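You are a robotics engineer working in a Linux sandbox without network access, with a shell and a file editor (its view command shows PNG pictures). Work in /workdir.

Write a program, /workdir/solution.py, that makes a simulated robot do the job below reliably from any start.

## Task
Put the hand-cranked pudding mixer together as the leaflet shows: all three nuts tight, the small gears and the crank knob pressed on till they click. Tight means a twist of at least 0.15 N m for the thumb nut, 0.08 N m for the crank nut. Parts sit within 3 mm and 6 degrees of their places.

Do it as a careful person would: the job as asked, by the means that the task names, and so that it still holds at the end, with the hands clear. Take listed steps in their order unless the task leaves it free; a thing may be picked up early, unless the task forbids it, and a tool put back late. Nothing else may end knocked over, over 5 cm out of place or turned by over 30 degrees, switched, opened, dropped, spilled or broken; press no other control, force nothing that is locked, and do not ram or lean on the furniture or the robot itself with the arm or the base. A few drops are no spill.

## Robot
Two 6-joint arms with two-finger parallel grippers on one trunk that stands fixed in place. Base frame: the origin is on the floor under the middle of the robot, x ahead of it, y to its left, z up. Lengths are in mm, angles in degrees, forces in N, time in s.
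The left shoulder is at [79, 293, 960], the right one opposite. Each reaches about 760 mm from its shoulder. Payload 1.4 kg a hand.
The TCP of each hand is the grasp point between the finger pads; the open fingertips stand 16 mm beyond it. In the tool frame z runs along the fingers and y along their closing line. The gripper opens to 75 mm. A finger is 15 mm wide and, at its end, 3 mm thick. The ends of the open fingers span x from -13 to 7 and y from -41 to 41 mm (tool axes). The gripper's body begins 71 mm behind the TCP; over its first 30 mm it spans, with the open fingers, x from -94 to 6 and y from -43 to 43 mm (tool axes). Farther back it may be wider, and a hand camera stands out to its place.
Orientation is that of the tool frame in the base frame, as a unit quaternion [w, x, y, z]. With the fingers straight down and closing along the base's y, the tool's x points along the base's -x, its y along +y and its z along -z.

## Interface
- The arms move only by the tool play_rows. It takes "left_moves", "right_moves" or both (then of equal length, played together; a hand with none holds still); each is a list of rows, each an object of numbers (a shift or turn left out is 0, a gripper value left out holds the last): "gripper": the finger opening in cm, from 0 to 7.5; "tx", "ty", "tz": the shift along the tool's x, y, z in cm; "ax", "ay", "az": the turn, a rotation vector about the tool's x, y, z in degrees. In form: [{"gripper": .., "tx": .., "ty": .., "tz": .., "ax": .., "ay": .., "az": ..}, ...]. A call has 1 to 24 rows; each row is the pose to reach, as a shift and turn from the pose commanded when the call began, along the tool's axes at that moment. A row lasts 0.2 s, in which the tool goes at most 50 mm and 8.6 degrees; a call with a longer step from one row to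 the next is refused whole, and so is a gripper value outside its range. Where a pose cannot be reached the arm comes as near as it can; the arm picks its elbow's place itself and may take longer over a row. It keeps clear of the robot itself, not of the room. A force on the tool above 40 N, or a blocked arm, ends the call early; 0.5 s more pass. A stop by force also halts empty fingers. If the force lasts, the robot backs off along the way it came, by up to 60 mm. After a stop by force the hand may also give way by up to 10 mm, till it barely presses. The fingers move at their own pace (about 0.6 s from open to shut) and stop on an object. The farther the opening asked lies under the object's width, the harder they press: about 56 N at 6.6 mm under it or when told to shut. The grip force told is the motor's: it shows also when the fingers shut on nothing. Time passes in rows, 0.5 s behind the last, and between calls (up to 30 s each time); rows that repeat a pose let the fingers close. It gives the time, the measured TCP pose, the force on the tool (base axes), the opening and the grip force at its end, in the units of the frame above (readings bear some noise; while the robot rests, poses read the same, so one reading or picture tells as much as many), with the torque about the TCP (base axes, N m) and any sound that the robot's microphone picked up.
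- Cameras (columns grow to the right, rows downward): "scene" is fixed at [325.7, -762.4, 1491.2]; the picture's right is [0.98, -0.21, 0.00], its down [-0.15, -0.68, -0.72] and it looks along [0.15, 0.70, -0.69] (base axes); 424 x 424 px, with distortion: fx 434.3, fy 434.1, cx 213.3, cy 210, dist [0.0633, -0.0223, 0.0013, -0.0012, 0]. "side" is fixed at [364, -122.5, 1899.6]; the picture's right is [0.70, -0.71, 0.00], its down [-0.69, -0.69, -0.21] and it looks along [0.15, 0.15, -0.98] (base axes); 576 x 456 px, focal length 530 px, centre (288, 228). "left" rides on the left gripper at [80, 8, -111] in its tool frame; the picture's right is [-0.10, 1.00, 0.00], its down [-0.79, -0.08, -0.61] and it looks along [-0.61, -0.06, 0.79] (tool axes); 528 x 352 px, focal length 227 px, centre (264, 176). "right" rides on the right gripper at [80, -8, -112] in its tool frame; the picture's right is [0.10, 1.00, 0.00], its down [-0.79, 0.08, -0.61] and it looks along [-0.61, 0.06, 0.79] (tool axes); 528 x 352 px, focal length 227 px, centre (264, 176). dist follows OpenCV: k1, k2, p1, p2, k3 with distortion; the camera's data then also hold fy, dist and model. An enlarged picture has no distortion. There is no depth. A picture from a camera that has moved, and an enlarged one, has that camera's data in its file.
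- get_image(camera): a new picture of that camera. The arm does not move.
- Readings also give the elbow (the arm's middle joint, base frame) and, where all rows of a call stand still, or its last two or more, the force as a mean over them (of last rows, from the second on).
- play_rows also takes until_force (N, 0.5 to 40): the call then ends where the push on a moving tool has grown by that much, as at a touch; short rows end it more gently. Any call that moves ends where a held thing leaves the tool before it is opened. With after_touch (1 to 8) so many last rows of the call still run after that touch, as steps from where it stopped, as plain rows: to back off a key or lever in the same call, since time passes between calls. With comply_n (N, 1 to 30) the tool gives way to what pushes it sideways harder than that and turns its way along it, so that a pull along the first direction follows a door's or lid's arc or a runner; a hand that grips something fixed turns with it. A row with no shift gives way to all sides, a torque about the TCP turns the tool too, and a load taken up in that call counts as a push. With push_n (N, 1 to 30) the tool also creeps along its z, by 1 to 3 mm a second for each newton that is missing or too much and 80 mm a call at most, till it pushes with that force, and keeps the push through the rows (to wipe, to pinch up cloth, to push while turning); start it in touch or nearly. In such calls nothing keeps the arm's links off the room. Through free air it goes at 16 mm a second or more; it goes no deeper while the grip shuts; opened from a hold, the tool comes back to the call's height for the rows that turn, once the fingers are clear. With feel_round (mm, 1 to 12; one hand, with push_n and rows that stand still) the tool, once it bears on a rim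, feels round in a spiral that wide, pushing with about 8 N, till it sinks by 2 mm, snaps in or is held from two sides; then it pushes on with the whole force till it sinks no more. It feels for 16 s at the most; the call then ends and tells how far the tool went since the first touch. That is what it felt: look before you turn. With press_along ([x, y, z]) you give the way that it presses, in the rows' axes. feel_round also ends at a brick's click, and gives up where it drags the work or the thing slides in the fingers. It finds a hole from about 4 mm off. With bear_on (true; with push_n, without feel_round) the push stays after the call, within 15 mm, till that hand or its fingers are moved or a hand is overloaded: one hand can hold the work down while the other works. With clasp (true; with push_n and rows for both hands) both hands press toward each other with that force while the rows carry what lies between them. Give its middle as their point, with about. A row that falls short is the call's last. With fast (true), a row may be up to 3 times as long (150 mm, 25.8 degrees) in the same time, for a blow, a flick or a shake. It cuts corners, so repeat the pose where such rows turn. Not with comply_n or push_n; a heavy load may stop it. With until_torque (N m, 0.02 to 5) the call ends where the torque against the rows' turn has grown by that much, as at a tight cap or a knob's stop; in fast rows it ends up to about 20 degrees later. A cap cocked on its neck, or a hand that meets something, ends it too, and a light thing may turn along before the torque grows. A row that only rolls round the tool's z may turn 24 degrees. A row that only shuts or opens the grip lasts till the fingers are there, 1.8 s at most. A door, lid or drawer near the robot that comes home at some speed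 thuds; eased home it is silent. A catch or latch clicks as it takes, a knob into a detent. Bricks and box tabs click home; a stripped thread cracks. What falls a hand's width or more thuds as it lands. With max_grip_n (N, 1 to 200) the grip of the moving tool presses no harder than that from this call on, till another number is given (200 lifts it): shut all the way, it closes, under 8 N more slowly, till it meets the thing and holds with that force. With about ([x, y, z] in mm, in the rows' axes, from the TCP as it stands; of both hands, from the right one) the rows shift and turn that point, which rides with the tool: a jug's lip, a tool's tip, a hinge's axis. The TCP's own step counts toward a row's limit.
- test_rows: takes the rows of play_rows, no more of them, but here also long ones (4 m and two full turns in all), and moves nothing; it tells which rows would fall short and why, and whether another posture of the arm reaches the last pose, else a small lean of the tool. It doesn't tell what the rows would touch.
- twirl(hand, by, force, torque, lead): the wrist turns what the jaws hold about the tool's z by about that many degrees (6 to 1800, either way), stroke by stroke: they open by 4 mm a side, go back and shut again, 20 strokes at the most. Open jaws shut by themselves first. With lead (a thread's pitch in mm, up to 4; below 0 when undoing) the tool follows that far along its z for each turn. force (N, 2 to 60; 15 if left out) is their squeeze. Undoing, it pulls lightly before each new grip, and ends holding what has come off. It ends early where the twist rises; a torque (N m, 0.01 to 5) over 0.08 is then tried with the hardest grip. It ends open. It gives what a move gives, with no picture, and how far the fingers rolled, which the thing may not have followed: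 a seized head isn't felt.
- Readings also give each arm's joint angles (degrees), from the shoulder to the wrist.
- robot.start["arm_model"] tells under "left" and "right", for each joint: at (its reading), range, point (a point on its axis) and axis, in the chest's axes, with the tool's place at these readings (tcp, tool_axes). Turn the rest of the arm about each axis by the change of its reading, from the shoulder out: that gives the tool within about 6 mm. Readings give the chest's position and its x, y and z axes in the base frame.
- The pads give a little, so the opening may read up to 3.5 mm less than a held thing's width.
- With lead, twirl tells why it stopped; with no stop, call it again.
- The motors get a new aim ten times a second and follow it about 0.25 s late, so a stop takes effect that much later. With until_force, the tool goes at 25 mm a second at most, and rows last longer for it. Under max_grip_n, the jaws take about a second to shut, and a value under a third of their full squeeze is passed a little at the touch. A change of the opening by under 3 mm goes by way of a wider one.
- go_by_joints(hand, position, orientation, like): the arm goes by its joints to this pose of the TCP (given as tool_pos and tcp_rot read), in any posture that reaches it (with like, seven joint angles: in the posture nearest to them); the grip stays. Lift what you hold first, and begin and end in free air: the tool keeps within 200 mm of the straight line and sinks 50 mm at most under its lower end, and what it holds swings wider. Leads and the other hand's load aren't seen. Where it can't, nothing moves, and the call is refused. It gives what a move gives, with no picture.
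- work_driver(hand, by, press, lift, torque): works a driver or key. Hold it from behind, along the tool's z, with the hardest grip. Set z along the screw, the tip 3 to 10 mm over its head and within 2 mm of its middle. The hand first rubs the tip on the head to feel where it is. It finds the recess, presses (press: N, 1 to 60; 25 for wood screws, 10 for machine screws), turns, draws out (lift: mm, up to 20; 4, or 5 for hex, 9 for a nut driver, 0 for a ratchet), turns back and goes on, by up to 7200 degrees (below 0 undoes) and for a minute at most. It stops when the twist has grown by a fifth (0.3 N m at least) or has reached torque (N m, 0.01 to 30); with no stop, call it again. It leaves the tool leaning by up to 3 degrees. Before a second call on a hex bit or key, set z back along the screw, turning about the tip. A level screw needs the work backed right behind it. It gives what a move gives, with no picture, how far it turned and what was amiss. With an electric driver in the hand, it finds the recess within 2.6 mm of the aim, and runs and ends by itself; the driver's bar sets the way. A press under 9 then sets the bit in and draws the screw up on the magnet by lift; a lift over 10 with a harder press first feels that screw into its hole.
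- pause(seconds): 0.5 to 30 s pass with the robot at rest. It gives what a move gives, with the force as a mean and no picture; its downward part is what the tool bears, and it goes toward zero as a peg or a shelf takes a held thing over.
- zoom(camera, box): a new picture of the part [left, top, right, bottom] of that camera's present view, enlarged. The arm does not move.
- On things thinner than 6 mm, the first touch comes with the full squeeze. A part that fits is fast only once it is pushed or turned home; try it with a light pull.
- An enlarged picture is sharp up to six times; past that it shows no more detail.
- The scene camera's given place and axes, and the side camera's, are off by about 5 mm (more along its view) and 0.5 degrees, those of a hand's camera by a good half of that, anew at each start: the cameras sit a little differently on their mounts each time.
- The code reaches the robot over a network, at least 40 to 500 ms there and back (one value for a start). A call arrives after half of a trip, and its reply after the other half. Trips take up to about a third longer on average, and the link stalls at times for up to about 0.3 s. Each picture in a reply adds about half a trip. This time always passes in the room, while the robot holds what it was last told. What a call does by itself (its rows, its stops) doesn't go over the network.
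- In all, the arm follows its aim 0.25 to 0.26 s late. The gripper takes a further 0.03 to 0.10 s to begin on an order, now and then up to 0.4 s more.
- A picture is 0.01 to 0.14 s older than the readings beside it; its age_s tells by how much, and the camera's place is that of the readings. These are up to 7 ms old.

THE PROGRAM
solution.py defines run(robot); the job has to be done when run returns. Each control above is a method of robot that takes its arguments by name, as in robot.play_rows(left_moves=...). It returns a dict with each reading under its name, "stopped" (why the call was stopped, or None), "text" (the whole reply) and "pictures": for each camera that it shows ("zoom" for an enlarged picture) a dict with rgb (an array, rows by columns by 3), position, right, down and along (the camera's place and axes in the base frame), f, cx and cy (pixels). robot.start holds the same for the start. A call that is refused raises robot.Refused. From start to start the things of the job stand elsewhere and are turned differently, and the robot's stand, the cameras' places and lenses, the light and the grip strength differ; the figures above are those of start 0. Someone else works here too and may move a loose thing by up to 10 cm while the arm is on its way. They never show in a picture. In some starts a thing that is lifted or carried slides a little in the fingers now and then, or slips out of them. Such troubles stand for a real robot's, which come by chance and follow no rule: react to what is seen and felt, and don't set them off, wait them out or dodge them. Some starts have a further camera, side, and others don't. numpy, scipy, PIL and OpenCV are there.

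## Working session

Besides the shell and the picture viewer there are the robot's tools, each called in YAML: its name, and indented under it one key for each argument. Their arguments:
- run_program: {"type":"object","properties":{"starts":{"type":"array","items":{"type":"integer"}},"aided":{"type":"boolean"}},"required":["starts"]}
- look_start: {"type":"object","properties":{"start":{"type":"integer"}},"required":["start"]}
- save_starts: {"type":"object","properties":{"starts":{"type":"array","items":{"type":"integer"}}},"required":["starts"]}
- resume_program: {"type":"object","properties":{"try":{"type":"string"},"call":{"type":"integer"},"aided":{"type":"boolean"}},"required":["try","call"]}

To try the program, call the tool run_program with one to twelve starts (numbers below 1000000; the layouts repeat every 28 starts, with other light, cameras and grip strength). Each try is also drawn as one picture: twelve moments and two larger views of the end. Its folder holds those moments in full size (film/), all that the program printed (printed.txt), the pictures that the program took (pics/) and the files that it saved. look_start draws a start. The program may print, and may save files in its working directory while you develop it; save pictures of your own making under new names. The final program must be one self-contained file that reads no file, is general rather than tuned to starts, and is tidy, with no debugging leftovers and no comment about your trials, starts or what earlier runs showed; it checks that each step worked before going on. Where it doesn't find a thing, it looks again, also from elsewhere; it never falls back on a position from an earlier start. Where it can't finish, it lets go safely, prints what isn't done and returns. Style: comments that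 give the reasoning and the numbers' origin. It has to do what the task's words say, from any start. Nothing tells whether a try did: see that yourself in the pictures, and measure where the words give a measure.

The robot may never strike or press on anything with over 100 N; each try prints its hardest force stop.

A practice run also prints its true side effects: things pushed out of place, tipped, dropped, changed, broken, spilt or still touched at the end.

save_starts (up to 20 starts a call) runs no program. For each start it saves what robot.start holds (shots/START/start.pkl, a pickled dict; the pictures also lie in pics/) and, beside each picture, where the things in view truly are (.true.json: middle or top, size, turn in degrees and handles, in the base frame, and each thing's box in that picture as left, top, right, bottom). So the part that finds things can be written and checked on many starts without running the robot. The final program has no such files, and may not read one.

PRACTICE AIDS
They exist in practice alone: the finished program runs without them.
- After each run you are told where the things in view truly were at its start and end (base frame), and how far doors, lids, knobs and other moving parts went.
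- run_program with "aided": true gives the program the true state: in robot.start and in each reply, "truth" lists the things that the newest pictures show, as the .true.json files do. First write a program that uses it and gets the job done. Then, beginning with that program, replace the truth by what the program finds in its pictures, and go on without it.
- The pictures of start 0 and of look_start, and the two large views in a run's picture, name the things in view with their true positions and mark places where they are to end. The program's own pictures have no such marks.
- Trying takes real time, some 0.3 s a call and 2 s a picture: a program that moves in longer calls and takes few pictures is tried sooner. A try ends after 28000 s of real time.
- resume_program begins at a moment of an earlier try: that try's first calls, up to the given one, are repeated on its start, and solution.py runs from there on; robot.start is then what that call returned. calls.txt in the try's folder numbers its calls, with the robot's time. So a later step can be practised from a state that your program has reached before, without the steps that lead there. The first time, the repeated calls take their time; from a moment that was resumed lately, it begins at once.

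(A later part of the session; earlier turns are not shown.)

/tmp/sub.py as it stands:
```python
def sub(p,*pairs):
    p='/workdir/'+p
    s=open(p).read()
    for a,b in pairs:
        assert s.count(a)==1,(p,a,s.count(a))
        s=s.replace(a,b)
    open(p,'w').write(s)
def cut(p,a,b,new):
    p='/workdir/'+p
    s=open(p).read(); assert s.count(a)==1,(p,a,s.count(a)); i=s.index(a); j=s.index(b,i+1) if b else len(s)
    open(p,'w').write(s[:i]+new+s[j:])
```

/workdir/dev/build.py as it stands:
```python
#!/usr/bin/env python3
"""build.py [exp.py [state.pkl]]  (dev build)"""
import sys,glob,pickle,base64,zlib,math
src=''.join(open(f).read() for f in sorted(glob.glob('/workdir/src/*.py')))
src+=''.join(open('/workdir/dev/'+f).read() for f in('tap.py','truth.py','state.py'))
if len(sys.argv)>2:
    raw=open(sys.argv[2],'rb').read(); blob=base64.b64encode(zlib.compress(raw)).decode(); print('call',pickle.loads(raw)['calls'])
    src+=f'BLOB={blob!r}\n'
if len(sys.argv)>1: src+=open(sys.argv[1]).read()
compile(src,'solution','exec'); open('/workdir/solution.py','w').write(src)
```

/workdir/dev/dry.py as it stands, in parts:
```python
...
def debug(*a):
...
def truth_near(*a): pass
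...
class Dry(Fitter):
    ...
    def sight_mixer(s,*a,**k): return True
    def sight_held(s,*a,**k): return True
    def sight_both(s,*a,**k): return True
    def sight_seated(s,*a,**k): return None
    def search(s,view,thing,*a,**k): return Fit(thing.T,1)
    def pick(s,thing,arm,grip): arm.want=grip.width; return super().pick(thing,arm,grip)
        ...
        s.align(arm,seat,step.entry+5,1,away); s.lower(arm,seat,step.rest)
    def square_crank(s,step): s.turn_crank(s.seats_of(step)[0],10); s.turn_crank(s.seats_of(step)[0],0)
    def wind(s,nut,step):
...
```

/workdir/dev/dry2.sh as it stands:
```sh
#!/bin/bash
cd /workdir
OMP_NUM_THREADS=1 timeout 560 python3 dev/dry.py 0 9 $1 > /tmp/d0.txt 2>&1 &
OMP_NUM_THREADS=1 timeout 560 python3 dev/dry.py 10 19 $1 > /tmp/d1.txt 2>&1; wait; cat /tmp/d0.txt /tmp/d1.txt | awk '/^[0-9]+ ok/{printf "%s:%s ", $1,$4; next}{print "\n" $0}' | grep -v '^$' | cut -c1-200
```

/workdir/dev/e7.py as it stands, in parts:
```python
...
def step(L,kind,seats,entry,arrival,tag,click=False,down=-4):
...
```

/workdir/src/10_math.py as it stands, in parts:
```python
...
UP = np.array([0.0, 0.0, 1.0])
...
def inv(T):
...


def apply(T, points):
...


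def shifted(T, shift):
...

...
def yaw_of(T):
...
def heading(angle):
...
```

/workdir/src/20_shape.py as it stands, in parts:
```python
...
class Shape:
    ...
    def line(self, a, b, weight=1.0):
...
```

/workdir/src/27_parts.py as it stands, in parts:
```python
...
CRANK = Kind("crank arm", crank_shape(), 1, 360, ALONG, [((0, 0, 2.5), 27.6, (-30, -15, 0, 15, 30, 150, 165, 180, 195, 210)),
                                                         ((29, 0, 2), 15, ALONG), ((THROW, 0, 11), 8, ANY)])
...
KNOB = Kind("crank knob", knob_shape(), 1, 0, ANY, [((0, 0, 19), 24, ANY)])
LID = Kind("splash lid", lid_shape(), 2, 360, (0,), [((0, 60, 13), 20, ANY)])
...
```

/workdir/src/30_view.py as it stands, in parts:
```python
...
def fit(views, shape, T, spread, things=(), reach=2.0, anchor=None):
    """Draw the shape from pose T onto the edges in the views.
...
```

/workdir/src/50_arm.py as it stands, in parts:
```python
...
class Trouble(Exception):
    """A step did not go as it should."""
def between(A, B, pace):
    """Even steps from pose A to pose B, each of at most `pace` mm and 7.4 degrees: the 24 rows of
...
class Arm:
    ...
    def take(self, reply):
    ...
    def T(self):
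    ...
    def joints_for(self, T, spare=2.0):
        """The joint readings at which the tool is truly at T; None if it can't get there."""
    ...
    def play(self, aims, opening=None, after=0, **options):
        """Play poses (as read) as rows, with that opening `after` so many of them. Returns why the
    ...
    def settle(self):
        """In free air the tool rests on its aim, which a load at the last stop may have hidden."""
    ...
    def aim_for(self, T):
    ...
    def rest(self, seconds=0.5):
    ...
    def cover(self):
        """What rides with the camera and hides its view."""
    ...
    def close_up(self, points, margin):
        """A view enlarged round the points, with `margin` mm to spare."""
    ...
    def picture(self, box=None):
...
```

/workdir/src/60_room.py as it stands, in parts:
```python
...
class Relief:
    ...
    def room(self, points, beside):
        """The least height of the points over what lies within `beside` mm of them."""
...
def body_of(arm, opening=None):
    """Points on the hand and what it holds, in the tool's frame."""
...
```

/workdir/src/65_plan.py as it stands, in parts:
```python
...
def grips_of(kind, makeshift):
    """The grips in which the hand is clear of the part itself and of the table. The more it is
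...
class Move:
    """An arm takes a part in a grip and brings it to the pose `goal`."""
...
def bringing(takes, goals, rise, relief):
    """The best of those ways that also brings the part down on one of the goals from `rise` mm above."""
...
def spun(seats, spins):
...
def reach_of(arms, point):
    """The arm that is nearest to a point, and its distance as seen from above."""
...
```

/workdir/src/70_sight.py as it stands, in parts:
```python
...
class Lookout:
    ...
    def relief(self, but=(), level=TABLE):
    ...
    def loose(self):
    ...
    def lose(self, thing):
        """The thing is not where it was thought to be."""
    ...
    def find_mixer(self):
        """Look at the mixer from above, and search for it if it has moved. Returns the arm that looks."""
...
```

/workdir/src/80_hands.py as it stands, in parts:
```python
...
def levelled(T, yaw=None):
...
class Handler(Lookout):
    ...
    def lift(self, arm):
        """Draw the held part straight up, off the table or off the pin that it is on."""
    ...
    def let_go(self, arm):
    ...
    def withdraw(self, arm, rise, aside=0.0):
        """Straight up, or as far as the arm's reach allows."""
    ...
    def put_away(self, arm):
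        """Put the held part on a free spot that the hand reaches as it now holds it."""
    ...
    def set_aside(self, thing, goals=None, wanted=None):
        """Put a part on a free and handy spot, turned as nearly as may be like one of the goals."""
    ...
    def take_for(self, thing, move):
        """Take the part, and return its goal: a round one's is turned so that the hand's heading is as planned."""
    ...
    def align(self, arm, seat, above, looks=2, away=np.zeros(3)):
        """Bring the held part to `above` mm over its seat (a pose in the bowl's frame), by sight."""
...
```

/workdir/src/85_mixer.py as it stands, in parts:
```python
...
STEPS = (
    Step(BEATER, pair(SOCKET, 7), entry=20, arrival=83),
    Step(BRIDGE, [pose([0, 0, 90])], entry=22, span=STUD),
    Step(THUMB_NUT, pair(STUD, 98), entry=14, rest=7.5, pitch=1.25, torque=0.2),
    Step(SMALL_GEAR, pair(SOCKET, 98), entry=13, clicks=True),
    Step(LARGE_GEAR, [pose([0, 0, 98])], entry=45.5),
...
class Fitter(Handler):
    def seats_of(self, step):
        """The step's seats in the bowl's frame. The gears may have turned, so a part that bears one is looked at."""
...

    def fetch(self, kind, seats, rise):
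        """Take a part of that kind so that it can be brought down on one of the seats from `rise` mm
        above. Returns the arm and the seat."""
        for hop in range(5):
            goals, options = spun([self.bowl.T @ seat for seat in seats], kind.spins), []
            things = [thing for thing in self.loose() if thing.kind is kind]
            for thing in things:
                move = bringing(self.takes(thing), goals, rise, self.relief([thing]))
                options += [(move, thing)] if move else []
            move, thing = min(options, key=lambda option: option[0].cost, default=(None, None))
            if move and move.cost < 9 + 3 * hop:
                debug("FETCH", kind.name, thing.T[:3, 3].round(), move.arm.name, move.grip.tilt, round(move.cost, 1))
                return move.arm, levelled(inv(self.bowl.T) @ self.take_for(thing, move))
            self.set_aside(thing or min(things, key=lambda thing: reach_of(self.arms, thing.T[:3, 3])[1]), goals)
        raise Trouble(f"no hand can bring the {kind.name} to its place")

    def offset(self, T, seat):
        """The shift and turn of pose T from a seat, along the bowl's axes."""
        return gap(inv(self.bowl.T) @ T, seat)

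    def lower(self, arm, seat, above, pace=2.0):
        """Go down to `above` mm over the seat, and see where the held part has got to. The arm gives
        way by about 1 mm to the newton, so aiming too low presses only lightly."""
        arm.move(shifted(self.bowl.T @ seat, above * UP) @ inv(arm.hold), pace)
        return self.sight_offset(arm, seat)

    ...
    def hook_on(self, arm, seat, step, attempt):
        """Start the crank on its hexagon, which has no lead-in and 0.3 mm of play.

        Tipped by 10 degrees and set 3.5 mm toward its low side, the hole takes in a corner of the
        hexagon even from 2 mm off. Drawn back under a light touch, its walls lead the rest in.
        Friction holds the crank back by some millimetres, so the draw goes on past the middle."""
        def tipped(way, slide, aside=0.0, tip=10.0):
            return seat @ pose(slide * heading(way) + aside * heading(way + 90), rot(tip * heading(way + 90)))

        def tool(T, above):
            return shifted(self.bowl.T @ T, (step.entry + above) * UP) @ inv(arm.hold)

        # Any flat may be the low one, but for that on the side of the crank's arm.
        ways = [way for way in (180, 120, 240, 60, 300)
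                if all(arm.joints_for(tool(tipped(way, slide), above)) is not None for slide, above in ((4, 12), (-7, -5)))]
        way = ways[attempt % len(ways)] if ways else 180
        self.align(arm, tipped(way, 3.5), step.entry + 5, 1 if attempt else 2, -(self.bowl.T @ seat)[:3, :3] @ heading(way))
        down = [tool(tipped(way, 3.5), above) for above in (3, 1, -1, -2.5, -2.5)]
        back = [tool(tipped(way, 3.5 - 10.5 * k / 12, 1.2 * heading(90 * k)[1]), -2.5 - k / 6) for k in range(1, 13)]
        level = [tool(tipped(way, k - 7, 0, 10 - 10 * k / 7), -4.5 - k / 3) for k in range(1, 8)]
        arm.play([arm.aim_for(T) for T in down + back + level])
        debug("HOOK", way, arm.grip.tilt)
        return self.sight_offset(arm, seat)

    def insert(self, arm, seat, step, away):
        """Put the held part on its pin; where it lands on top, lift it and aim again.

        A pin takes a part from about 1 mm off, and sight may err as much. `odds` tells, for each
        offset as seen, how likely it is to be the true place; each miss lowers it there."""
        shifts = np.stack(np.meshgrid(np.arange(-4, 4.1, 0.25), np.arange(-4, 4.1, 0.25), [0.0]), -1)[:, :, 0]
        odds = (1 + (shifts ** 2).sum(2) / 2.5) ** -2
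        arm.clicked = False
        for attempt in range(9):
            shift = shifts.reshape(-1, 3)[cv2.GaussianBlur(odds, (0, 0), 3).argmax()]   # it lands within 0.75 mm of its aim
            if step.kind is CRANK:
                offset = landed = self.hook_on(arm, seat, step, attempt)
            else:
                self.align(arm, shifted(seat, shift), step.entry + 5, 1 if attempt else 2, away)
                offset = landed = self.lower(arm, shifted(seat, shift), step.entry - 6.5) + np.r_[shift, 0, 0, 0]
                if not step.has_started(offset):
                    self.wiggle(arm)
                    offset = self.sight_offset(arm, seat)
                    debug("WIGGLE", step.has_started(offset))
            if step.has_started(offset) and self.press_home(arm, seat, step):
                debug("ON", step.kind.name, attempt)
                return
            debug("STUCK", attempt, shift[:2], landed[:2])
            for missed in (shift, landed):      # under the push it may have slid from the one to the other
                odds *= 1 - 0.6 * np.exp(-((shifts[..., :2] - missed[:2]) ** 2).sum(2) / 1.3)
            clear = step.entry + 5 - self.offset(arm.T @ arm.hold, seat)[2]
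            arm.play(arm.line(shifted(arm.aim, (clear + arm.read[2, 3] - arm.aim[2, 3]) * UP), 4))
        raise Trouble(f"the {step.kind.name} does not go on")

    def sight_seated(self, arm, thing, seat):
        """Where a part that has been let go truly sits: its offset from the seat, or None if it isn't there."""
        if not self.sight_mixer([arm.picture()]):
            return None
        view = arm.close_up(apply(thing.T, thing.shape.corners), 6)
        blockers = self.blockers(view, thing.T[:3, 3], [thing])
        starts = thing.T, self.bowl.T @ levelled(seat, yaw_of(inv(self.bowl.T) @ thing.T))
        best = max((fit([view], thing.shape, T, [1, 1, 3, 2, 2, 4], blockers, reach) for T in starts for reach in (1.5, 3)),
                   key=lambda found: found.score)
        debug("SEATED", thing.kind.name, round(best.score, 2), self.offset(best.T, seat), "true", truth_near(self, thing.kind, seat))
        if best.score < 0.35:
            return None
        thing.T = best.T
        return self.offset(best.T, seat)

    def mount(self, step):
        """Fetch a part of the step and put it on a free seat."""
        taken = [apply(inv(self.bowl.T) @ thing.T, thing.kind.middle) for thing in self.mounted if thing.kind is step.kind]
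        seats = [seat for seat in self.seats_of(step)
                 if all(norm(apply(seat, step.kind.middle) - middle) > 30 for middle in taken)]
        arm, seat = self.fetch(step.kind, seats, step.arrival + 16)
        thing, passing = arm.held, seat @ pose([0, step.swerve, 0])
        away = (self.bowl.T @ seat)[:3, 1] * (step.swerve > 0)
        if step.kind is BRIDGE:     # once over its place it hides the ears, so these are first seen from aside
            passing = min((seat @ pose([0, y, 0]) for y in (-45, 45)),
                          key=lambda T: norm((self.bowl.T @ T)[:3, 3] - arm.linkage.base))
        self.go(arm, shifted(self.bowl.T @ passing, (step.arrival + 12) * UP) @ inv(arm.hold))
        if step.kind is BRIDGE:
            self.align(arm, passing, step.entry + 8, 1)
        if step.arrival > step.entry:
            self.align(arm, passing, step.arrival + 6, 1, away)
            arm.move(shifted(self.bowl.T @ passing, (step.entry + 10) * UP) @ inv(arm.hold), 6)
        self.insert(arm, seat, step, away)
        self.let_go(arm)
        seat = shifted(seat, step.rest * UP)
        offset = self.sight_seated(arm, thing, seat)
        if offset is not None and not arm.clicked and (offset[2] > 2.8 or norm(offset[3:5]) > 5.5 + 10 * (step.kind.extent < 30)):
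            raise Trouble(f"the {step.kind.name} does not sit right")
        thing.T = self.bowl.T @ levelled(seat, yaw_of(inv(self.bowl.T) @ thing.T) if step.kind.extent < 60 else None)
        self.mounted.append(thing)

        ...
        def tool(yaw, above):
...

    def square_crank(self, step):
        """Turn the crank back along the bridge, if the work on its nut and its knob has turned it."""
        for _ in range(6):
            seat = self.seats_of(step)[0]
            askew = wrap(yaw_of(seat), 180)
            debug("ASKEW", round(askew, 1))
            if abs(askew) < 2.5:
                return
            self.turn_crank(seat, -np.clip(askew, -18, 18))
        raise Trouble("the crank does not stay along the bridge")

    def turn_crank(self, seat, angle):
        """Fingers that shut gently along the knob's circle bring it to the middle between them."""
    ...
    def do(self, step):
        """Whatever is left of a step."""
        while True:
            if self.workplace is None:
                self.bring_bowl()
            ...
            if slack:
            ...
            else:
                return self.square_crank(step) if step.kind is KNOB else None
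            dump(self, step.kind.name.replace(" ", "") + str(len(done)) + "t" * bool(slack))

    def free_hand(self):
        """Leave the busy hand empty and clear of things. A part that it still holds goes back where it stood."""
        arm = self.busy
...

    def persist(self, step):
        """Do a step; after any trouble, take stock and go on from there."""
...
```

```bash
cd /workdir; cat > /tmp/e.py <<'EOF'
exec(open('/tmp/sub.py').read())
P='src/85_mixer.py'
cut(P,'    def fetch(self','    def offset(self','''    def fetch(self, kind, seats, rise):
        """Take a part of that kind so that it can be brought down on one of the seats from `rise` mm
        above. Where that is much more awkward than it need be, the part is first moved to a handier
        spot; the crank and the lids bear that least. Returns the arm and the seat."""
        for hop in range(5):
            goals, options = spun([self.bowl.T @ seat for seat in seats], kind.spins), []
            things = [thing for thing in self.loose() if thing.kind is kind]
            any_grip = sorted((Move(grip.cost, arm, grip) for arm in self.arms for grip in grips_of(kind, False)),
                              key=lambda take: take.cost)
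            ideal = bringing(any_grip, goals, rise, self.relief(things))
            if not ideal:
                self.workplace = None
                break
            for thing in things:
                takes = self.takes(thing)
                move = bringing(takes, goals, rise, self.relief([thing]))
                options += [(move.cost - (takes[0].cost - takes[0].grip.cost) / 1.5, move, thing)] if move else []
            cost, move, thing = min(options, key=lambda option: option[0], default=(99, None, None))
            if cost < ideal.cost + (2 if kind in (CRANK, LID) else 4) + 3 * hop:
                debug("FETCH", kind.name, thing.T[:3, 3].round(), move.arm.name, move.grip.tilt, round(move.cost, 1), round(ideal.cost, 1))
                return move.arm, levelled(inv(self.bowl.T) @ self.take_for(thing, move))
            self.set_aside(thing or min(things, key=lambda thing: reach_of(self.arms, thing.T[:3, 3])[1]), goals)
        raise Trouble(f"no hand can bring the {kind.name} to its place")

''')
cut(P,'''        Friction holds the crank back by some millimetres''','''        def tipped(way''','''        Friction and the arm's give hold the crank back, so the draw goes on far past the middle."""
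''')
cut(P,'''        # Any flat may be the low one''','''        self.align(arm, tipped''','''        # A hand that presses gives way outward, so the draw goes that way too. The low side can't be
        # that of the crank's own arm, which would touch the cover.
        ways = [way for way in range(60, 360, 60)
                if all(arm.joints_for(tool(tipped(way, slide), above)) is not None for slide, above in ((4, 12), (-7, -5)))]
        ways.sort(key=lambda way: -heading(way) @ apply(inv(self.bowl.T @ seat), arm.linkage.base))
        way = (ways + [180, 120])[attempt % 2]
''')
sub(P,('''        level = [tool(tipped(way, k - 7, 0, 10 - 10 * k / 7), -4.5 - k / 3) for k in range(1, 8)]
        arm.play([arm.aim_for(T) for T in down + back + level])
''','''        level = [tool(tipped(way, -7, 0, 10 - 10 * k / 7), -4.5 - k / 3) for k in range(1, 8)]
        ease = [tool(tipped(way, k - 7, 0, 0), -7) for k in range(1, 8)]
        for phase in (down + back + [back[-1]], level + [level[-1]] * 2 + ease):
            arm.play([arm.aim_for(T) for T in phase])
'''),
('''            arm.play(arm.line(shifted(arm.aim, (clear + arm.read[2, 3] - arm.aim[2, 3]) * UP), 4))
''','''            free = shifted(arm.aim, step.swerve * away)
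            arm.play([free] * 2 + between(free, shifted(free, (clear + arm.read[2, 3] - arm.aim[2, 3]) * UP), 4))
'''))
cut(P,'    def sight_seated(self','    def mount(self','''    def sight_seated(self, arm, thing, seat):
        """Look for a part that has been let go on its seat. Returns whether it is to be seen there."""
        view = arm.close_up(apply(thing.T, thing.shape.corners), 6)
        blockers = self.blockers(view, thing.T[:3, 3], [thing])
        starts = thing.T, self.bowl.T @ levelled(seat, yaw_of(inv(self.bowl.T) @ thing.T))
        best = max((fit([view], thing.shape, T, [1, 1, 3, 2, 2, 4], blockers, reach) for T in starts for reach in (1.5, 3)),
                   key=lambda found: found.score)
        debug("SEATED", thing.kind.name, round(best.score, 2), self.offset(best.T, seat), "true", truth_near(self, thing.kind, seat))
        if best.score > 0.4:
            thing.T = best.T
        return best.score > 0.4

    def check_seated(self, arm, thing, seat):
        """Sight errs by up to 1.5 mm and a degree, and a part that has caught somewhere stands 5 mm or more too high."""
        if not (self.sight_mixer([arm.picture()]) and self.sight_seated(arm, thing, seat)
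                or self.sight_seated(self.find_mixer(), thing, seat)):
            self.lose(thing)
            raise Trouble(f"the {thing.kind.name} is not to be seen in its place")
        heights = apply(inv(self.bowl.T @ seat) @ thing.T, thing.kind.rim)[:, 2]
        if not arm.clicked and (heights.mean() > 2.8 or heights.max() > 4.5):
            raise Trouble(f"the {thing.kind.name} does not sit right")

''')
cut(P,'''        self.let_go(arm)
        seat = shifted(seat, step.rest''','''        thing.T = self.bowl.T @ levelled(seat, yaw''','''        if step.swerve:     # drawn against the bowl's rim, a lid finds its middle
            arm.move(shifted(self.bowl.T @ passing, -UP) @ inv(arm.hold), 1.5)
        self.let_go(arm)
        seat = shifted(seat, step.rest * UP)
        self.check_seated(arm, thing, seat)
''')
sub(P,('''    def square_crank(self, step):
        """Turn the crank back along the bridge, if the work on its nut and its knob has turned it."""
        for _ in range(6):
            seat = self.seats_of(step)[0]
''','''    def square_crank(self):
        """Turn the crank back along the bridge, if the work on it or beside it has turned it."""
        for _ in range(8):
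            seat = self.seats_of(next(step for step in STEPS if step.kind is KNOB))[0]
'''),
('return self.square_crank(step) if step.kind is KNOB else None','return self.square_crank() if step.kind in (KNOB, LID) else None'))
cut(P,'    def free_hand(self','    def persist(self','''    def still_holds(self, arm):
        """After a stop, let the fingers come to rest: the part may have slipped out of them."""
        arm.rest()
        arm.adrift = True
        arm.settle()
        if arm.held and arm.opening < 4:
            arm.held.T = arm.T @ arm.hold
            self.lose(arm.held)
            arm.held = None
        return arm.held

    def free_hand(self):
        """Leave the busy hand empty and clear of things."""
        arm = self.busy
        if not self.still_holds(arm):
            arm.play([arm.aim] * 2, min(arm.opening + 12, 75), max_grip_n=200)
            return self.withdraw(arm, 30)
        try:
            self.lift(arm)
            self.sight_held(arm, arm.close_up(apply(arm.T @ arm.hold, arm.held.shape.corners), 20))
            self.put_away(arm)
        except Trouble:
            thing = self.still_holds(arm)
            if thing:       # rather than drag it about, set it on whatever is under it
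                drop = self.relief([thing]).room(apply(arm.T, body_of(arm)), 0)
                arm.move(shifted(arm.T, -max(drop, 0) * UP), 5, until_force=12)
                self.let_go(arm)
                self.lose(thing)
            raise

''')
sub('dev/dry.py',("    def sight_seated(s,*a,**k): return None\n","    def check_seated(s,*a,**k): return None\n"),
("def square_crank(s,step): s.turn_crank(s.seats_of(step)[0],10); s.turn_crank(s.seats_of(step)[0],0)","def square_crank(s): step=STEPS[8]; s.turn_crank(s.seats_of(step)[0],10); s.turn_crank(s.seats_of(step)[0],0)"))
EOF
python3 /tmp/e.py; python3 dev/build.py; python3 dev/lint.py; sed -n '/^if __name__/,$p' dev/dry.py; dev/dry2.sh 0 | grep -vE "WIND|WORKPL"
```

```text
unused x in hand_points
unused k in bowl_shape
unused k in beater_shape
unused outline in underside
unused ys in underside
unused fingers in find_mount
unused spread in find_mount
unused inward in climb
unused tilts in grips_of
unused relief in grips_of
unused shown in usual_outline
unused ways in usual_outline
unused total in add
unused kinds in recognise
unused floors in recognise
unused table in find_missing
unused x in find_missing
unused y in find_missing
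unused near in find_missing
unused aside in find_missing
unused spread in search
unused middle in put_away
unused spot in put_away
unused middle in set_aside
unused spot in set_aside
unused k in align
unused relief in rim_grip
unused on_bowl in seats_of
unused swing in wiggle
unused part in wiggle
unused tool in wiggle
unused taken in mount
unused names in g
unused home in load_state
unused B in truth_near
unused off in surveyed
never used __getattr__
never used from_truth
never used on_plane
never used pics
never used restore
if __name__=='__main__':
  for n in range(int(sys.argv[1]),int(sys.argv[2])+1):
    LOG.clear(); t0=time.time(); L=layout(n,int(sys.argv[3]) if len(sys.argv)>3 else 0); res='ok'
    try:
        for step in STEPS:
            for k in range(3):
                try: L.do(step); break
                except Trouble as e:
                    LOG.append('TROUBLE '+str(e)+' in '+'/'.join(f.name for f in traceback.extract_tb(e.__traceback__)[2:]))
                    if k==2: raise
                    L.free_hand(); L.find_mixer()
                    if L.workplace is not None and not L.at_workplace(): L.workplace=None
        for a in L.arms: L.park(a)
    except Trouble as e: res='FAIL '+str(e)+' in '+'/'.join(f.name for f in traceback.extract_tb(e.__traceback__)[2:])
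    print(n,res,'asides',sum(l.startswith('ASIDE') for l in LOG),'rows',sum(getattr(a,'rows',0) for a in L.arms),round(time.time()-t0),'s',flush=True)
    for l in LOG:
        if l.startswith(('  UNR','WIND','TROUBLE','WORK')) or res!='ok' and l in LOG[-3:] or os.environ.get('V'): print('    ',l)
0:8 
1:2 
2:4 
3:5 
4:2 
     TROUBLE no hand can take the crank nut in mount/fetch/set_aside/ways_to_take
5:5 
6:5 
7:5 
8:6 
9:3 
10:3 
11:5 
12:5 
13:4 
14:7 
15:3 
16:5 
17:3 
18:5 
19:3 
```

```bash
cd /workdir; export OMP_NUM_THREADS=1; (V=1 timeout 300 python3 dev/dry.py 2 5 > /tmp/v0.txt &  V=1 timeout 300 python3 dev/dry.py 8 11 > /tmp/v1.txt; wait); cat /tmp/v0.txt /tmp/v1.txt | awk '/^[0-9]/{print; p=0} /FETCH/{p=1} p&&/ASIDE/{print; getline; print}' | sed 's/  */ /g;s/\[ /[/g'
```

```text
2 ok asides 4 rows 2259 23 s
 ASIDE thumb nut [570. -307. 724.] right 0 1 5.3 [360. -260. 724.] -136
 FETCH thumb nut [360. -260. 724.] right 0 0.0 0.0
 ASIDE splash lid [510. 471. 724.] left 0 0 1.9 [520. 282. 720.] 110
 FETCH splash lid [520. 282. 720.] left 30 2.6 1.3
3 ok asides 5 rows 2426 24 s
 ASIDE small gear [286. -7. 720.] right 50 0 6.3 [360. 300. 720.] 95
 FETCH small gear [360. 300. 720.] left 0 0.1 0.1
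 ASIDE small gear [357. 172. 720.] left 50 0 5.0 [360. 300. 720.] 10
 FETCH small gear [360. 300. 720.] left 0 0.6 0.4
4 ok asides 2 rows 2090 27 s
 ASIDE splash lid [391. 113. 724.] right 20 0 2.6 [304. -371. 720.] -61
 FETCH splash lid [304. -371. 720.] right 0 1.9 1.1
 ASIDE splash lid [489. 111. 724.] right 38 0 4.1 [304. -371. 720.] -61
 FETCH splash lid [304. -371. 720.] right 0 3.6 1.1
5 ok asides 5 rows 2403 23 s
 ASIDE thumb nut [300. 173. 720.] left -24 0 7.6 [340. 460. 724.] 113
 FETCH thumb nut [340. 460. 724.] left 0 0.1 0.0
 ASIDE small gear [280. 100. 720.] right 50 0 6.5 [340. -40. 724.] 64
 FETCH small gear [340. -40. 724.] left 0 0.4 0.3
 ASIDE crank arm [467. -269. 720.] left 53 0 15.7 [342. 462. 724.] -96
 FETCH crank arm [342. 462. 724.] left 0 1.0 0.4
8 ok asides 6 rows 2530 27 s
 ASIDE thumb nut [302. -4. 720.] right 50 0 6.1 [340. 220. 720.] 40
 FETCH thumb nut [340. 220. 720.] left 0 0.3 0.0
 ASIDE small gear [375. -368. 724.] right 0 0 4.8 [280. -40. 720.] 103
 FETCH small gear [280. -40. 720.] left 0 0.4 0.3
 ASIDE crank arm [475. -413. 720.] right 0 0 4.8 [282. -62. 720.] 96
 FETCH crank arm [282. -62. 720.] left 0 1.0 0.3
 ASIDE crank nut [280. 100. 720.] left 45 0 5.6 [360. 220. 720.] 93
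 FETCH crank nut [360. 220. 720.] left 0 0.3 0.0
9 ok asides 3 rows 2297 22 s
10 ok asides 3 rows 2279 21 s
 ASIDE small gear [662. -229. 720.] right 30 0 3.3 [340. 220. 720.] 110
 FETCH small gear [340. 220. 720.] left 0 0.5 0.3
 ASIDE crank nut [334. 142. 720.] left 50 0 6.2 [460. 200. 720.] 120
 FETCH crank nut [460. 200. 720.] left 0 0.0 0.0
11 ok asides 5 rows 2501 24 s
 ASIDE cover [548. -201. 724.] right 0 0 6.9 [440. -40. 720.] 180
 FETCH cover [440. -40. 720.] left 10 5.2 0.3
 ASIDE crank arm [567. -418. 720.] right 53 0 13.4 [418. 277. 720.] 9
 FETCH crank arm [418. 277. 720.] left 0 4.3 0.3
 ASIDE splash lid [610. 399. 724.] left 30 0 6.7 [391. 299. 720.] -50
 FETCH splash lid [391. 299. 720.] left 10 2.7 1.7
```

run_program:
  starts: [28,32,34,35,37,41,42,44]
  aided: true

```text
start 28: the program ran to its end; ended at 1910 s after 1203 calls; force stops 0; side effects: none; picture: runs/038_start28/film.png
truly, at the start (base frame, mm): mixer bowl middle [646.0, 94.0, 776.0], turned -92.0 degrees; wire beater middle [671.0, -197.0, 776.0], turned -117.0 degrees; wire beater middle [458.0, -96.0, 776.0], turned 52.0 degrees; gear bridge middle [445.0, 408.0, 751.0], turned -85.0 degrees; large gear middle [659.0, -105.0, 741.0], turned 22.0 degrees; gear cover middle [532.0, -217.0, 735.0], turned 47.0 degrees; crank arm middle [508.0, -391.0, 731.0], turned 119.0 degrees; splash lid middle [539.0, 448.0, 738.0], turned -85.0 degrees; splash lid middle [637.0, 457.0, 738.0], turned -85.0 degrees; small gear middle [419.0, 126.0, 728.0], turned 82.0 degrees; small gear middle [491.0, 91.0, 728.0], turned 157.0 degrees; thumb nut middle [404.0, -22.0, 727.0], turned 54.0 degrees; thumb nut middle [740.0, -190.0, 727.0], turned 170.0 degrees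; crank nut middle [462.0, 227.0, 726.0], turned -29.0 degrees; crank knob middle [513.0, 164.0, 738.0], turned -24.0 degrees
truly, at the end (base frame, mm): mixer bowl middle [475.0, 152.0, 776.0], turned -120.0 degrees; wire beater middle [493.0, 183.0, 779.0], turned -90.0 degrees; wire beater middle [457.0, 121.0, 779.0], turned 75.0 degrees; gear bridge middle [475.0, 151.0, 837.0], turned -120.0 degrees; large gear middle [475.0, 152.0, 835.0], turned 62.0 degrees; gear cover middle [475.0, 152.0, 829.0], turned 60.0 degrees; crank arm middle [487.0, 173.0, 854.0], turned 61.0 degrees; splash lid middle [419.0, 183.0, 818.0], turned 61.0 degrees; splash lid middle [532.0, 120.0, 818.0], turned -119.0 degrees; small gear middle [457.0, 121.0, 827.0], turned 0.0 degrees; small gear middle [493.0, 183.0, 827.0], turned -45.0 degrees; thumb nut middle [530.0, 248.0, 825.0], turned 96.0 degrees; thumb nut middle [420.0, 55.0, 825.0], turned -120.0 degrees; crank nut middle [475.0, 151.0, 860.0], turned -135.0 degrees; crank knob middle [500.0, 196.0, 868.0], turned -174.0 degrees; grey lid tray middle [550.0, 417.0, 726.0], turned -85.0 degrees
The mixer is put together.

start 32: the program ran to its end; ended at 1762 s after 1066 calls; force stops 0; side effects: none; picture: runs/038_start32/film.png
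truly, at the start (base frame, mm): mixer bowl middle [455.0, -184.0, 776.0], turned -3.0 degrees; wire beater middle [292.0, -534.0, 772.0], turned 165.0 degrees; wire beater middle [433.0, -377.0, 772.0], turned 99.0 degrees; gear bridge middle [377.0, 83.0, 751.0], turned 88.0 degrees; large gear middle [619.0, -334.0, 737.0], turned -31.0 degrees; gear cover middle [463.0, -533.0, 735.0], turned -90.0 degrees; crank arm middle [372.0, -493.0, 735.0], turned -142.0 degrees; splash lid middle [455.0, 112.0, 738.0], turned -91.0 degrees; splash lid middle [553.0, 110.0, 738.0], turned -91.0 degrees; small gear middle [666.0, -502.0, 728.0], turned 9.0 degrees; small gear middle [432.0, -750.0, 728.0], turned -37.0 degrees; thumb nut middle [282.0, -470.0, 727.0], turned 14.0 degrees; thumb nut middle [396.0, -664.0, 731.0], turned -126.0 degrees; crank nut middle [278.0, -112.0, 726.0], turned 133.0 degrees; crank knob middle [654.0, -35.0, 738.0], turned -11.0 degrees; grey lid tray middle [462.0, 79.0, 726.0], turned -91.0 degrees
truly, at the end (base frame, mm): mixer bowl middle [419.0, -154.0, 776.0], turned -55.0 degrees; wire beater middle [399.0, -124.0, 779.0], turned -131.0 degrees; wire beater middle [440.0, -183.0, 779.0], turned 110.0 degrees; gear bridge middle [419.0, -154.0, 837.0], turned 125.0 degrees; large gear middle [420.0, -154.0, 835.0], turned -57.0 degrees; gear cover middle [419.0, -153.0, 829.0], turned -55.0 degrees; crank arm middle [434.0, -173.0, 853.0], turned -55.0 degrees; splash lid middle [366.0, -189.0, 818.0], turned 125.0 degrees; splash lid middle [472.0, -116.0, 818.0], turned -55.0 degrees; small gear middle [440.0, -183.0, 827.0], turned 124.0 degrees; small gear middle [399.0, -124.0, 827.0], turned -10.0 degrees; thumb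 nut middle [483.0, -245.0, 825.0], turned 30.0 degrees; thumb nut middle [356.0, -63.0, 825.0], turned -22.0 degrees; crank nut middle [419.0, -154.0, 860.0], turned 154.0 degrees; crank knob middle [449.0, -195.0, 868.0], turned 4.0 degrees; grey gear tray middle [448.0, -546.0, 732.0], turned -90.0 degrees
Trying again: the right arm can't reach [656. -41. 754.].
The mixer is put together.

start 34: the program ran to its end; ended at 1972 s after 1064 calls; force stops 0; side effects: none; picture: runs/038_start34/film.png
truly, at the start (base frame, mm): mixer bowl middle [606.0, 5.0, 776.0], turned -91.0 degrees; wire beater middle [431.0, -142.0, 772.0], turned -117.0 degrees; wire beater middle [767.0, -191.0, 772.0], turned 80.0 degrees; gear bridge middle [413.0, 309.0, 751.0], turned -91.0 degrees; large gear middle [399.0, -33.0, 737.0], turned 155.0 degrees; gear cover middle [549.0, -288.0, 735.0], turned -108.0 degrees; crank arm middle [431.0, -340.0, 735.0], turned 85.0 degrees; splash lid middle [510.0, 340.0, 738.0], turned -91.0 degrees; splash lid middle [608.0, 339.0, 738.0], turned -91.0 degrees; small gear middle [450.0, 102.0, 728.0], turned 128.0 degrees; small gear middle [638.0, -459.0, 728.0], turned -74.0 degrees; thumb nut middle [459.0, -523.0, 727.0], turned -163.0 degrees; thumb nut middle [361.0, -293.0, 727.0], turned 175.0 degrees; crank nut middle [734.0, 184.0, 726.0], turned -149.0 degrees; crank knob middle [705.0, 246.0, 738.0], turned 49.0 degrees; grey lid tray middle [518.0, 308.0, 726.0], turned -91.0 degrees
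truly, at the end (base frame, mm): mixer bowl middle [455.0, 63.0, 776.0], turned -108.0 degrees; wire beater middle [444.0, 29.0, 779.0], turned -93.0 degrees; wire beater middle [466.0, 97.0, 779.0], turned 118.0 degrees; gear bridge middle [455.0, 63.0, 837.0], turned -108.0 degrees; large gear middle [455.0, 63.0, 835.0], turned -165.0 degrees; gear cover middle [455.0, 64.0, 829.0], turned -108.0 degrees; crank arm middle [448.0, 40.0, 853.0], turned -107.0 degrees; splash lid middle [395.0, 82.0, 818.0], turned 72.0 degrees; splash lid middle [518.0, 44.0, 818.0], turned -106.0 degrees; small gear middle [444.0, 29.0, 827.0], turned 12.0 degrees; small gear middle [466.0, 97.0, 827.0], turned -17.0 degrees; thumb nut middle [489.0, 168.0, 825.0], turned -99.0 degrees; thumb nut middle [421.0, -43.0, 825.0], turned -173.0 degrees; crank nut middle [455.0, 63.0, 860.0], turned -180.0 degrees; crank knob middle [440.0, 15.0, 868.0], turned -2.0 degrees; grey lid tray middle [518.0, 308.0, 726.0], turned -91.0 degrees
The mixer is put together.

start 35: the program ran to its end; ended at 2159 s after 1209 calls; force stops 0; side effects: none; picture: runs/038_start35/film.png
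truly, at the start (base frame, mm): mixer bowl middle [635.0, 46.0, 776.0], turned -94.0 degrees; wire beater middle [486.0, 67.0, 772.0], turned 109.0 degrees; wire beater middle [377.0, -150.0, 772.0], turned 33.0 degrees; gear bridge middle [457.0, 355.0, 751.0], turned -71.0 degrees; large gear middle [671.0, -325.0, 741.0], turned 98.0 degrees; gear cover middle [624.0, -172.0, 735.0], turned -143.0 degrees; crank arm middle [582.0, -310.0, 735.0], turned 162.0 degrees; splash lid middle [539.0, 416.0, 738.0], turned -71.0 degrees; splash lid middle [632.0, 448.0, 738.0], turned -71.0 degrees; small gear middle [487.0, 173.0, 728.0], turned -45.0 degrees; small gear middle [498.0, -76.0, 728.0], turned 35.0 degrees; thumb nut middle [417.0, 22.0, 727.0], turned 65.0 degrees; thumb nut middle [475.0, -473.0, 727.0], turned 166.0 degrees; crank nut middle [416.0, 157.0, 726.0], turned -26.0 degrees; crank knob middle [429.0, -66.0, 738.0], turned 17.0 degrees; grey lid tray middle [557.0, 388.0, 726.0], turned -71.0 degrees
truly, at the end (base frame, mm): mixer bowl middle [465.0, -10.0, 776.0], turned -93.0 degrees; wire beater middle [463.0, -46.0, 779.0], turned 26.0 degrees; wire beater middle [467.0, 26.0, 779.0], turned 57.0 degrees; gear bridge middle [464.0, -10.0, 837.0], turned -93.0 degrees; large gear middle [464.0, -10.0, 835.0], turned 147.0 degrees; gear cover middle [465.0, -10.0, 829.0], turned -93.0 degrees; crank arm middle [464.0, -34.0, 854.0], turned -92.0 degrees; splash lid middle [401.0, -8.0, 818.0], turned 87.0 degrees; splash lid middle [462.0, -292.0, 742.0], turned -176.0 degrees; small gear middle [467.0, 26.0, 827.0], turned -33.0 degrees; small gear middle [463.0, -46.0, 827.0], turned 27.0 degrees; thumb nut middle [471.0, 101.0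, 825.0], turned -86.0 degrees; thumb nut middle [459.0, -121.0, 825.0], turned -166.0 degrees; crank nut middle [464.0, -10.0, 860.0], turned 110.0 degrees; crank knob middle [463.0, -61.0, 868.0], turned 164.0 degrees; grey lid tray middle [557.0, 388.0, 726.0], turned -71.0 degrees
Trying again: the crank knob is not where it was.
Trying again: the right arm can't reach [523. -15. 884.].
Trying again: the right arm can't reach [524. -17. 881.].
Trying again: the right arm can't reach [525. -18. 882.].
Trying again: the right arm was stopped: a row fell short.
Trying again: the right arm can't reach [527. -20. 876.].
Trying again: the right arm can't reach [524. -18. 882.].
Trying again: the right arm can't reach [525. -18. 883.].
Trying again: the right arm was stopped on its way: stopped in row 17 (right hand): the held thing left the tool; the commanded pose is now the measured one.
Giving up: it went wrong too often. Not fitted: splash lid.

start 37: the program ran to its end; ended at 1877 s after 1239 calls; force stops 0; side effects: none; picture: runs/038_start37/film.png
truly, at the start (base frame, mm): mixer bowl middle [548.0, 144.0, 776.0], turned -90.0 degrees; wire beater middle [278.0, -175.0, 772.0], turned -96.0 degrees; wire beater middle [602.0, -286.0, 772.0], turned 134.0 degrees; gear bridge middle [323.0, 428.0, 751.0], turned -85.0 degrees; large gear middle [326.0, 154.0, 737.0], turned -65.0 degrees; gear cover middle [443.0, -131.0, 735.0], turned -93.0 degrees; crank arm middle [382.0, 73.0, 731.0], turned 13.0 degrees; splash lid middle [418.0, 467.0, 738.0], turned -85.0 degrees; splash lid middle [515.0, 476.0, 738.0], turned -85.0 degrees; small gear middle [321.0, 16.0, 728.0], turned -173.0 degrees; small gear middle [388.0,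 -312.0, 728.0], turned -46.0 degrees; thumb nut middle [375.0, -110.0, 731.0], turned 51.0 degrees; thumb nut middle [503.0, -332.0, 727.0], turned 124.0 degrees; crank nut middle [413.0, 232.0, 726.0], turned -13.0 degrees; crank knob middle [654.0, 333.0, 738.0], turned -17.0 degrees; grey gear tray middle [448.0, -146.0, 732.0], turned -90.0 degrees
truly, at the end (base frame, mm): mixer bowl middle [437.0, 72.0, 776.0], turned -111.0 degrees; wire beater middle [450.0, 106.0, 779.0], turned -158.0 degrees; wire beater middle [424.0, 39.0, 779.0], turned 173.0 degrees; gear bridge middle [436.0, 72.0, 837.0], turned -112.0 degrees; large gear middle [436.0, 73.0, 835.0], turned -59.0 degrees; gear cover middle [436.0, 73.0, 829.0], turned -112.0 degrees; crank arm middle [447.0, 94.0, 854.0], turned 63.0 degrees; splash lid middle [418.0, 467.0, 738.0], turned -85.0 degrees; splash lid middle [515.0, 476.0, 738.0], turned -85.0 degrees; small gear middle [450.0, 106.0, 827.0], turned -171.0 degrees; small gear middle [424.0, 39.0, 827.0], turned -67.0 degrees; thumb nut middle [477.0, 176.0, 825.0], turned 149.0 degrees; thumb nut middle [396.0, -31.0, 825.0], turned 150.0 degrees; crank nut middle [413.0, 232.0, 726.0], turned -13.0 degrees; crank knob middle [654.0, 333.0, 738.0], turned -17.0 degrees; grey lid tray middle [428.0, 436.0, 726.0], turned -85.0 degrees
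Trying again: the crank arm is not where it was.
Trying again: the crank arm does not go on.
Trying again: there is no place to put the crank arm.
Giving up: a crank arm is not to be found. Not fitted: crank arm, crank nut, crank knob, splash lid.

start 41: the program ran to its end; ended at 995 s after 679 calls; force stops 0; side effects: none; picture: runs/038_start41/film.png
truly, at the start (base frame, mm): mixer bowl middle [580.0, 7.0, 776.0], turned -94.0 degrees; wire beater middle [624.0, -183.0, 776.0], turned 81.0 degrees; wire beater middle [625.0, -373.0, 776.0], turned 39.0 degrees; gear bridge middle [409.0, 324.0, 751.0], turned -88.0 degrees; large gear middle [407.0, -18.0, 737.0], turned -76.0 degrees; gear cover middle [498.0, -251.0, 735.0], turned -90.0 degrees; crank arm middle [363.0, -454.0, 731.0], turned -5.0 degrees; splash lid middle [505.0, 360.0, 738.0], turned -88.0 degrees; splash lid middle [603.0, 364.0, 738.0], turned -88.0 degrees; small gear middle [366.0, -89.0, 728.0], turned -119.0 degrees; small gear middle [413.0, -177.0, 732.0], turned -2.0 degrees; thumb nut middle [482.0, -355.0, 731.0], turned -95.0 degrees; thumb nut middle [314.0, -382.0, 727.0], turned -32.0 degrees; crank nut middle [318.0, 175.0, 726.0], turned 91.0 degrees; crank knob middle [400.0, 125.0, 738.0], turned 155.0 degrees; grey gear tray middle [498.0, -296.0, 732.0], turned -90.0 degrees
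truly, at the end (base frame, mm): mixer bowl middle [413.0, 64.0, 776.0], turned -118.0 degrees; wire beater middle [381.0, 11.0, 805.0], turned -143.0 degrees; wire beater middle [395.0, 33.0, 779.0], turned 92.0 degrees; gear bridge middle [409.0, 324.0, 751.0], turned -88.0 degrees; large gear middle [346.0, 496.0, 737.0], turned 14.0 degrees; gear cover middle [498.0, -251.0, 735.0], turned -90.0 degrees; crank arm middle [363.0, -454.0, 731.0], turned -5.0 degrees; splash lid middle [505.0, 360.0, 738.0], turned -88.0 degrees; splash lid middle [603.0, 364.0, 738.0], turned -88.0 degrees; small gear middle [386.0, 536.0, 728.0], turned -90.0 degrees; small gear middle [413.0, -177.0, 732.0], turned -2.0 degrees; thumb nut middle [482.0, -355.0, 731.0], turned -95.0 degrees; thumb nut middle [314.0, -382.0, 727.0], turned -32.0 degrees; crank nut middle [318.0, 175.0, 726.0], turned 91.0 degrees; crank knob middle [483.0, 236.0, 742.0], turned -174.0 degrees; grey lid tray middle [514.0, 328.0, 726.0], turned -88.0 degrees
Trying again: the bowl is not where it was.
Trying again: the right arm was stopped on its way: stopped in row 18 (right hand): the held thing left the tool; the commanded pose is now the measured one.
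Giving up: a beater is not to be found. Not fitted: beater, bridge, thumb nut, small gear, large gear, cover, crank arm, crank nut, crank knob, splash lid.

start 42: the program ran to its end; ended at 2262 s after 1212 calls; force stops 0; side effects: none; picture: runs/038_start42/film.png
truly, at the start (base frame, mm): mixer bowl middle [609.0, 151.0, 776.0], turned -91.0 degrees; wire beater middle [576.0, -20.0, 776.0], turned -171.0 degrees; wire beater middle [640.0, -219.0, 776.0], turned 7.0 degrees; gear bridge middle [421.0, 443.0, 751.0], turned -89.0 degrees; large gear middle [416.0, -43.0, 741.0], turned -132.0 degrees; gear cover middle [498.0, -101.0, 735.0], turned -90.0 degrees; crank arm middle [386.0, -239.0, 735.0], turned -44.0 degrees; splash lid middle [442.0, 190.0, 734.0], turned -89.0 degrees; splash lid middle [616.0, 478.0, 738.0], turned -89.0 degrees; small gear middle [342.0, 95.0, 728.0], turned -167.0 degrees; small gear middle [447.0, -363.0, 728.0], turned -178.0 degrees; thumb nut middle [530.0, -371.0, 727.0], turned -89.0 degrees; thumb nut middle [562.0, -207.0, 731.0], turned -165.0 degrees; crank nut middle [364.0, 188.0, 726.0], turned 83.0 degrees; crank knob middle [458.0, 43.0, 738.0], turned -20.0 degrees; grey gear tray middle [498.0, -146.0, 732.0], turned -90.0 degrees
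truly, at the end (base frame, mm): mixer bowl middle [478.0, 196.0, 776.0], turned -104.0 degrees; wire beater middle [487.0, 231.0, 779.0], turned -148.0 degrees; wire beater middle [470.0, 162.0, 779.0], turned 46.0 degrees; gear bridge middle [477.0, 196.0, 837.0], turned -104.0 degrees; large gear middle [478.0, 196.0, 835.0], turned -102.0 degrees; gear cover middle [477.0, 196.0, 829.0], turned 76.0 degrees; crank arm middle [483.0, 220.0, 853.0], turned 77.0 degrees; splash lid middle [415.0, 211.0, 818.0], turned 77.0 degrees; splash lid middle [541.0, 177.0, 818.0], turned -106.0 degrees; small gear middle [487.0, 231.0, 827.0], turned -44.0 degrees; small gear middle [470.0, 162.0, 827.0], turned -118.0 degrees; thumb nut middle [504.0, 304.0, 825.0], turned 91.0 degrees; thumb nut middle [452.0, 88.0, 825.0], turned -126.0 degrees; crank nut middle [477.0, 196.0, 860.0], turned 140.0 degrees; crank knob middle [489.0, 246.0, 868.0], turned -48.0 degrees; grey lid tray middle [526.0, 445.0, 726.0], turned -89.0 degrees
Trying again: the thumb nut is just out of reach in this grip.
Trying again: the large gear is just out of reach in this grip.
The mixer is put together.

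start 44: the program ran to its end; ended at 1668 s after 1128 calls; force stops 0; side effects: none; picture: runs/038_start44/film.png
truly, at the start (base frame, mm): mixer bowl middle [584.0, 59.0, 776.0], turned -86.0 degrees; wire beater middle [660.0, -218.0, 772.0], turned -168.0 degrees; wire beater middle [633.0, -327.0, 776.0], turned 107.0 degrees; gear bridge middle [408.0, 351.0, 751.0], turned -86.0 degrees; large gear middle [426.0, 61.0, 737.0], turned -96.0 degrees; gear cover middle [517.0, -225.0, 735.0], turned -57.0 degrees; crank arm middle [613.0, -457.0, 731.0], turned -93.0 degrees; splash lid middle [502.0, 390.0, 738.0], turned -86.0 degrees; splash lid middle [600.0, 397.0, 738.0], turned -86.0 degrees; small gear middle [312.0, -181.0, 728.0], turned -59.0 degrees; small gear middle [393.0, -5.0, 728.0], turned 111.0 degrees; thumb nut middle [323.0, -280.0, 727.0], turned -2.0 degrees; thumb nut middle [375.0, -54.0, 727.0], turned 143.0 degrees; crank nut middle [319.0, 347.0, 726.0], turned -68.0 degrees; crank knob middle [351.0, 114.0, 738.0], turned 157.0 degrees; grey gear tray middle [498.0, -246.0, 732.0], turned -90.0 degrees
truly, at the end (base frame, mm): mixer bowl middle [414.0, 57.0, 776.0], turned -92.0 degrees; wire beater middle [413.0, 20.0, 779.0], turned -137.0 degrees; wire beater middle [415.0, 92.0, 779.0], turned 148.0 degrees; gear bridge middle [414.0, 57.0, 837.0], turned -92.0 degrees; large gear middle [414.0, 57.0, 835.0], turned -33.0 degrees; gear cover middle [413.0, 57.0, 829.0], turned 88.0 degrees; crank arm middle [413.0, 33.0, 853.0], turned -92.0 degrees; splash lid middle [479.0, 53.0, 818.0], turned -92.0 degrees; splash lid middle [351.0, 58.0, 818.0], turned 88.0 degrees; small gear middle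 [415.0, 92.0, 827.0], turned -77.0 degrees; small gear middle [413.0, 20.0, 827.0], turned -33.0 degrees; thumb nut middle [410.0, -54.0, 825.0], turned 0.0 degrees; thumb nut middle [418.0, 167.0, 825.0], turned 163.0 degrees; crank nut middle [414.0, 57.0, 860.0], turned -117.0 degrees; crank knob middle [412.0, 6.0, 868.0], turned -126.0 degrees; grey lid tray middle [512.0, 358.0, 726.0], turned -86.0 degrees
Trying again: the splash lid is just out of reach in this grip.
The mixer is put together.
```

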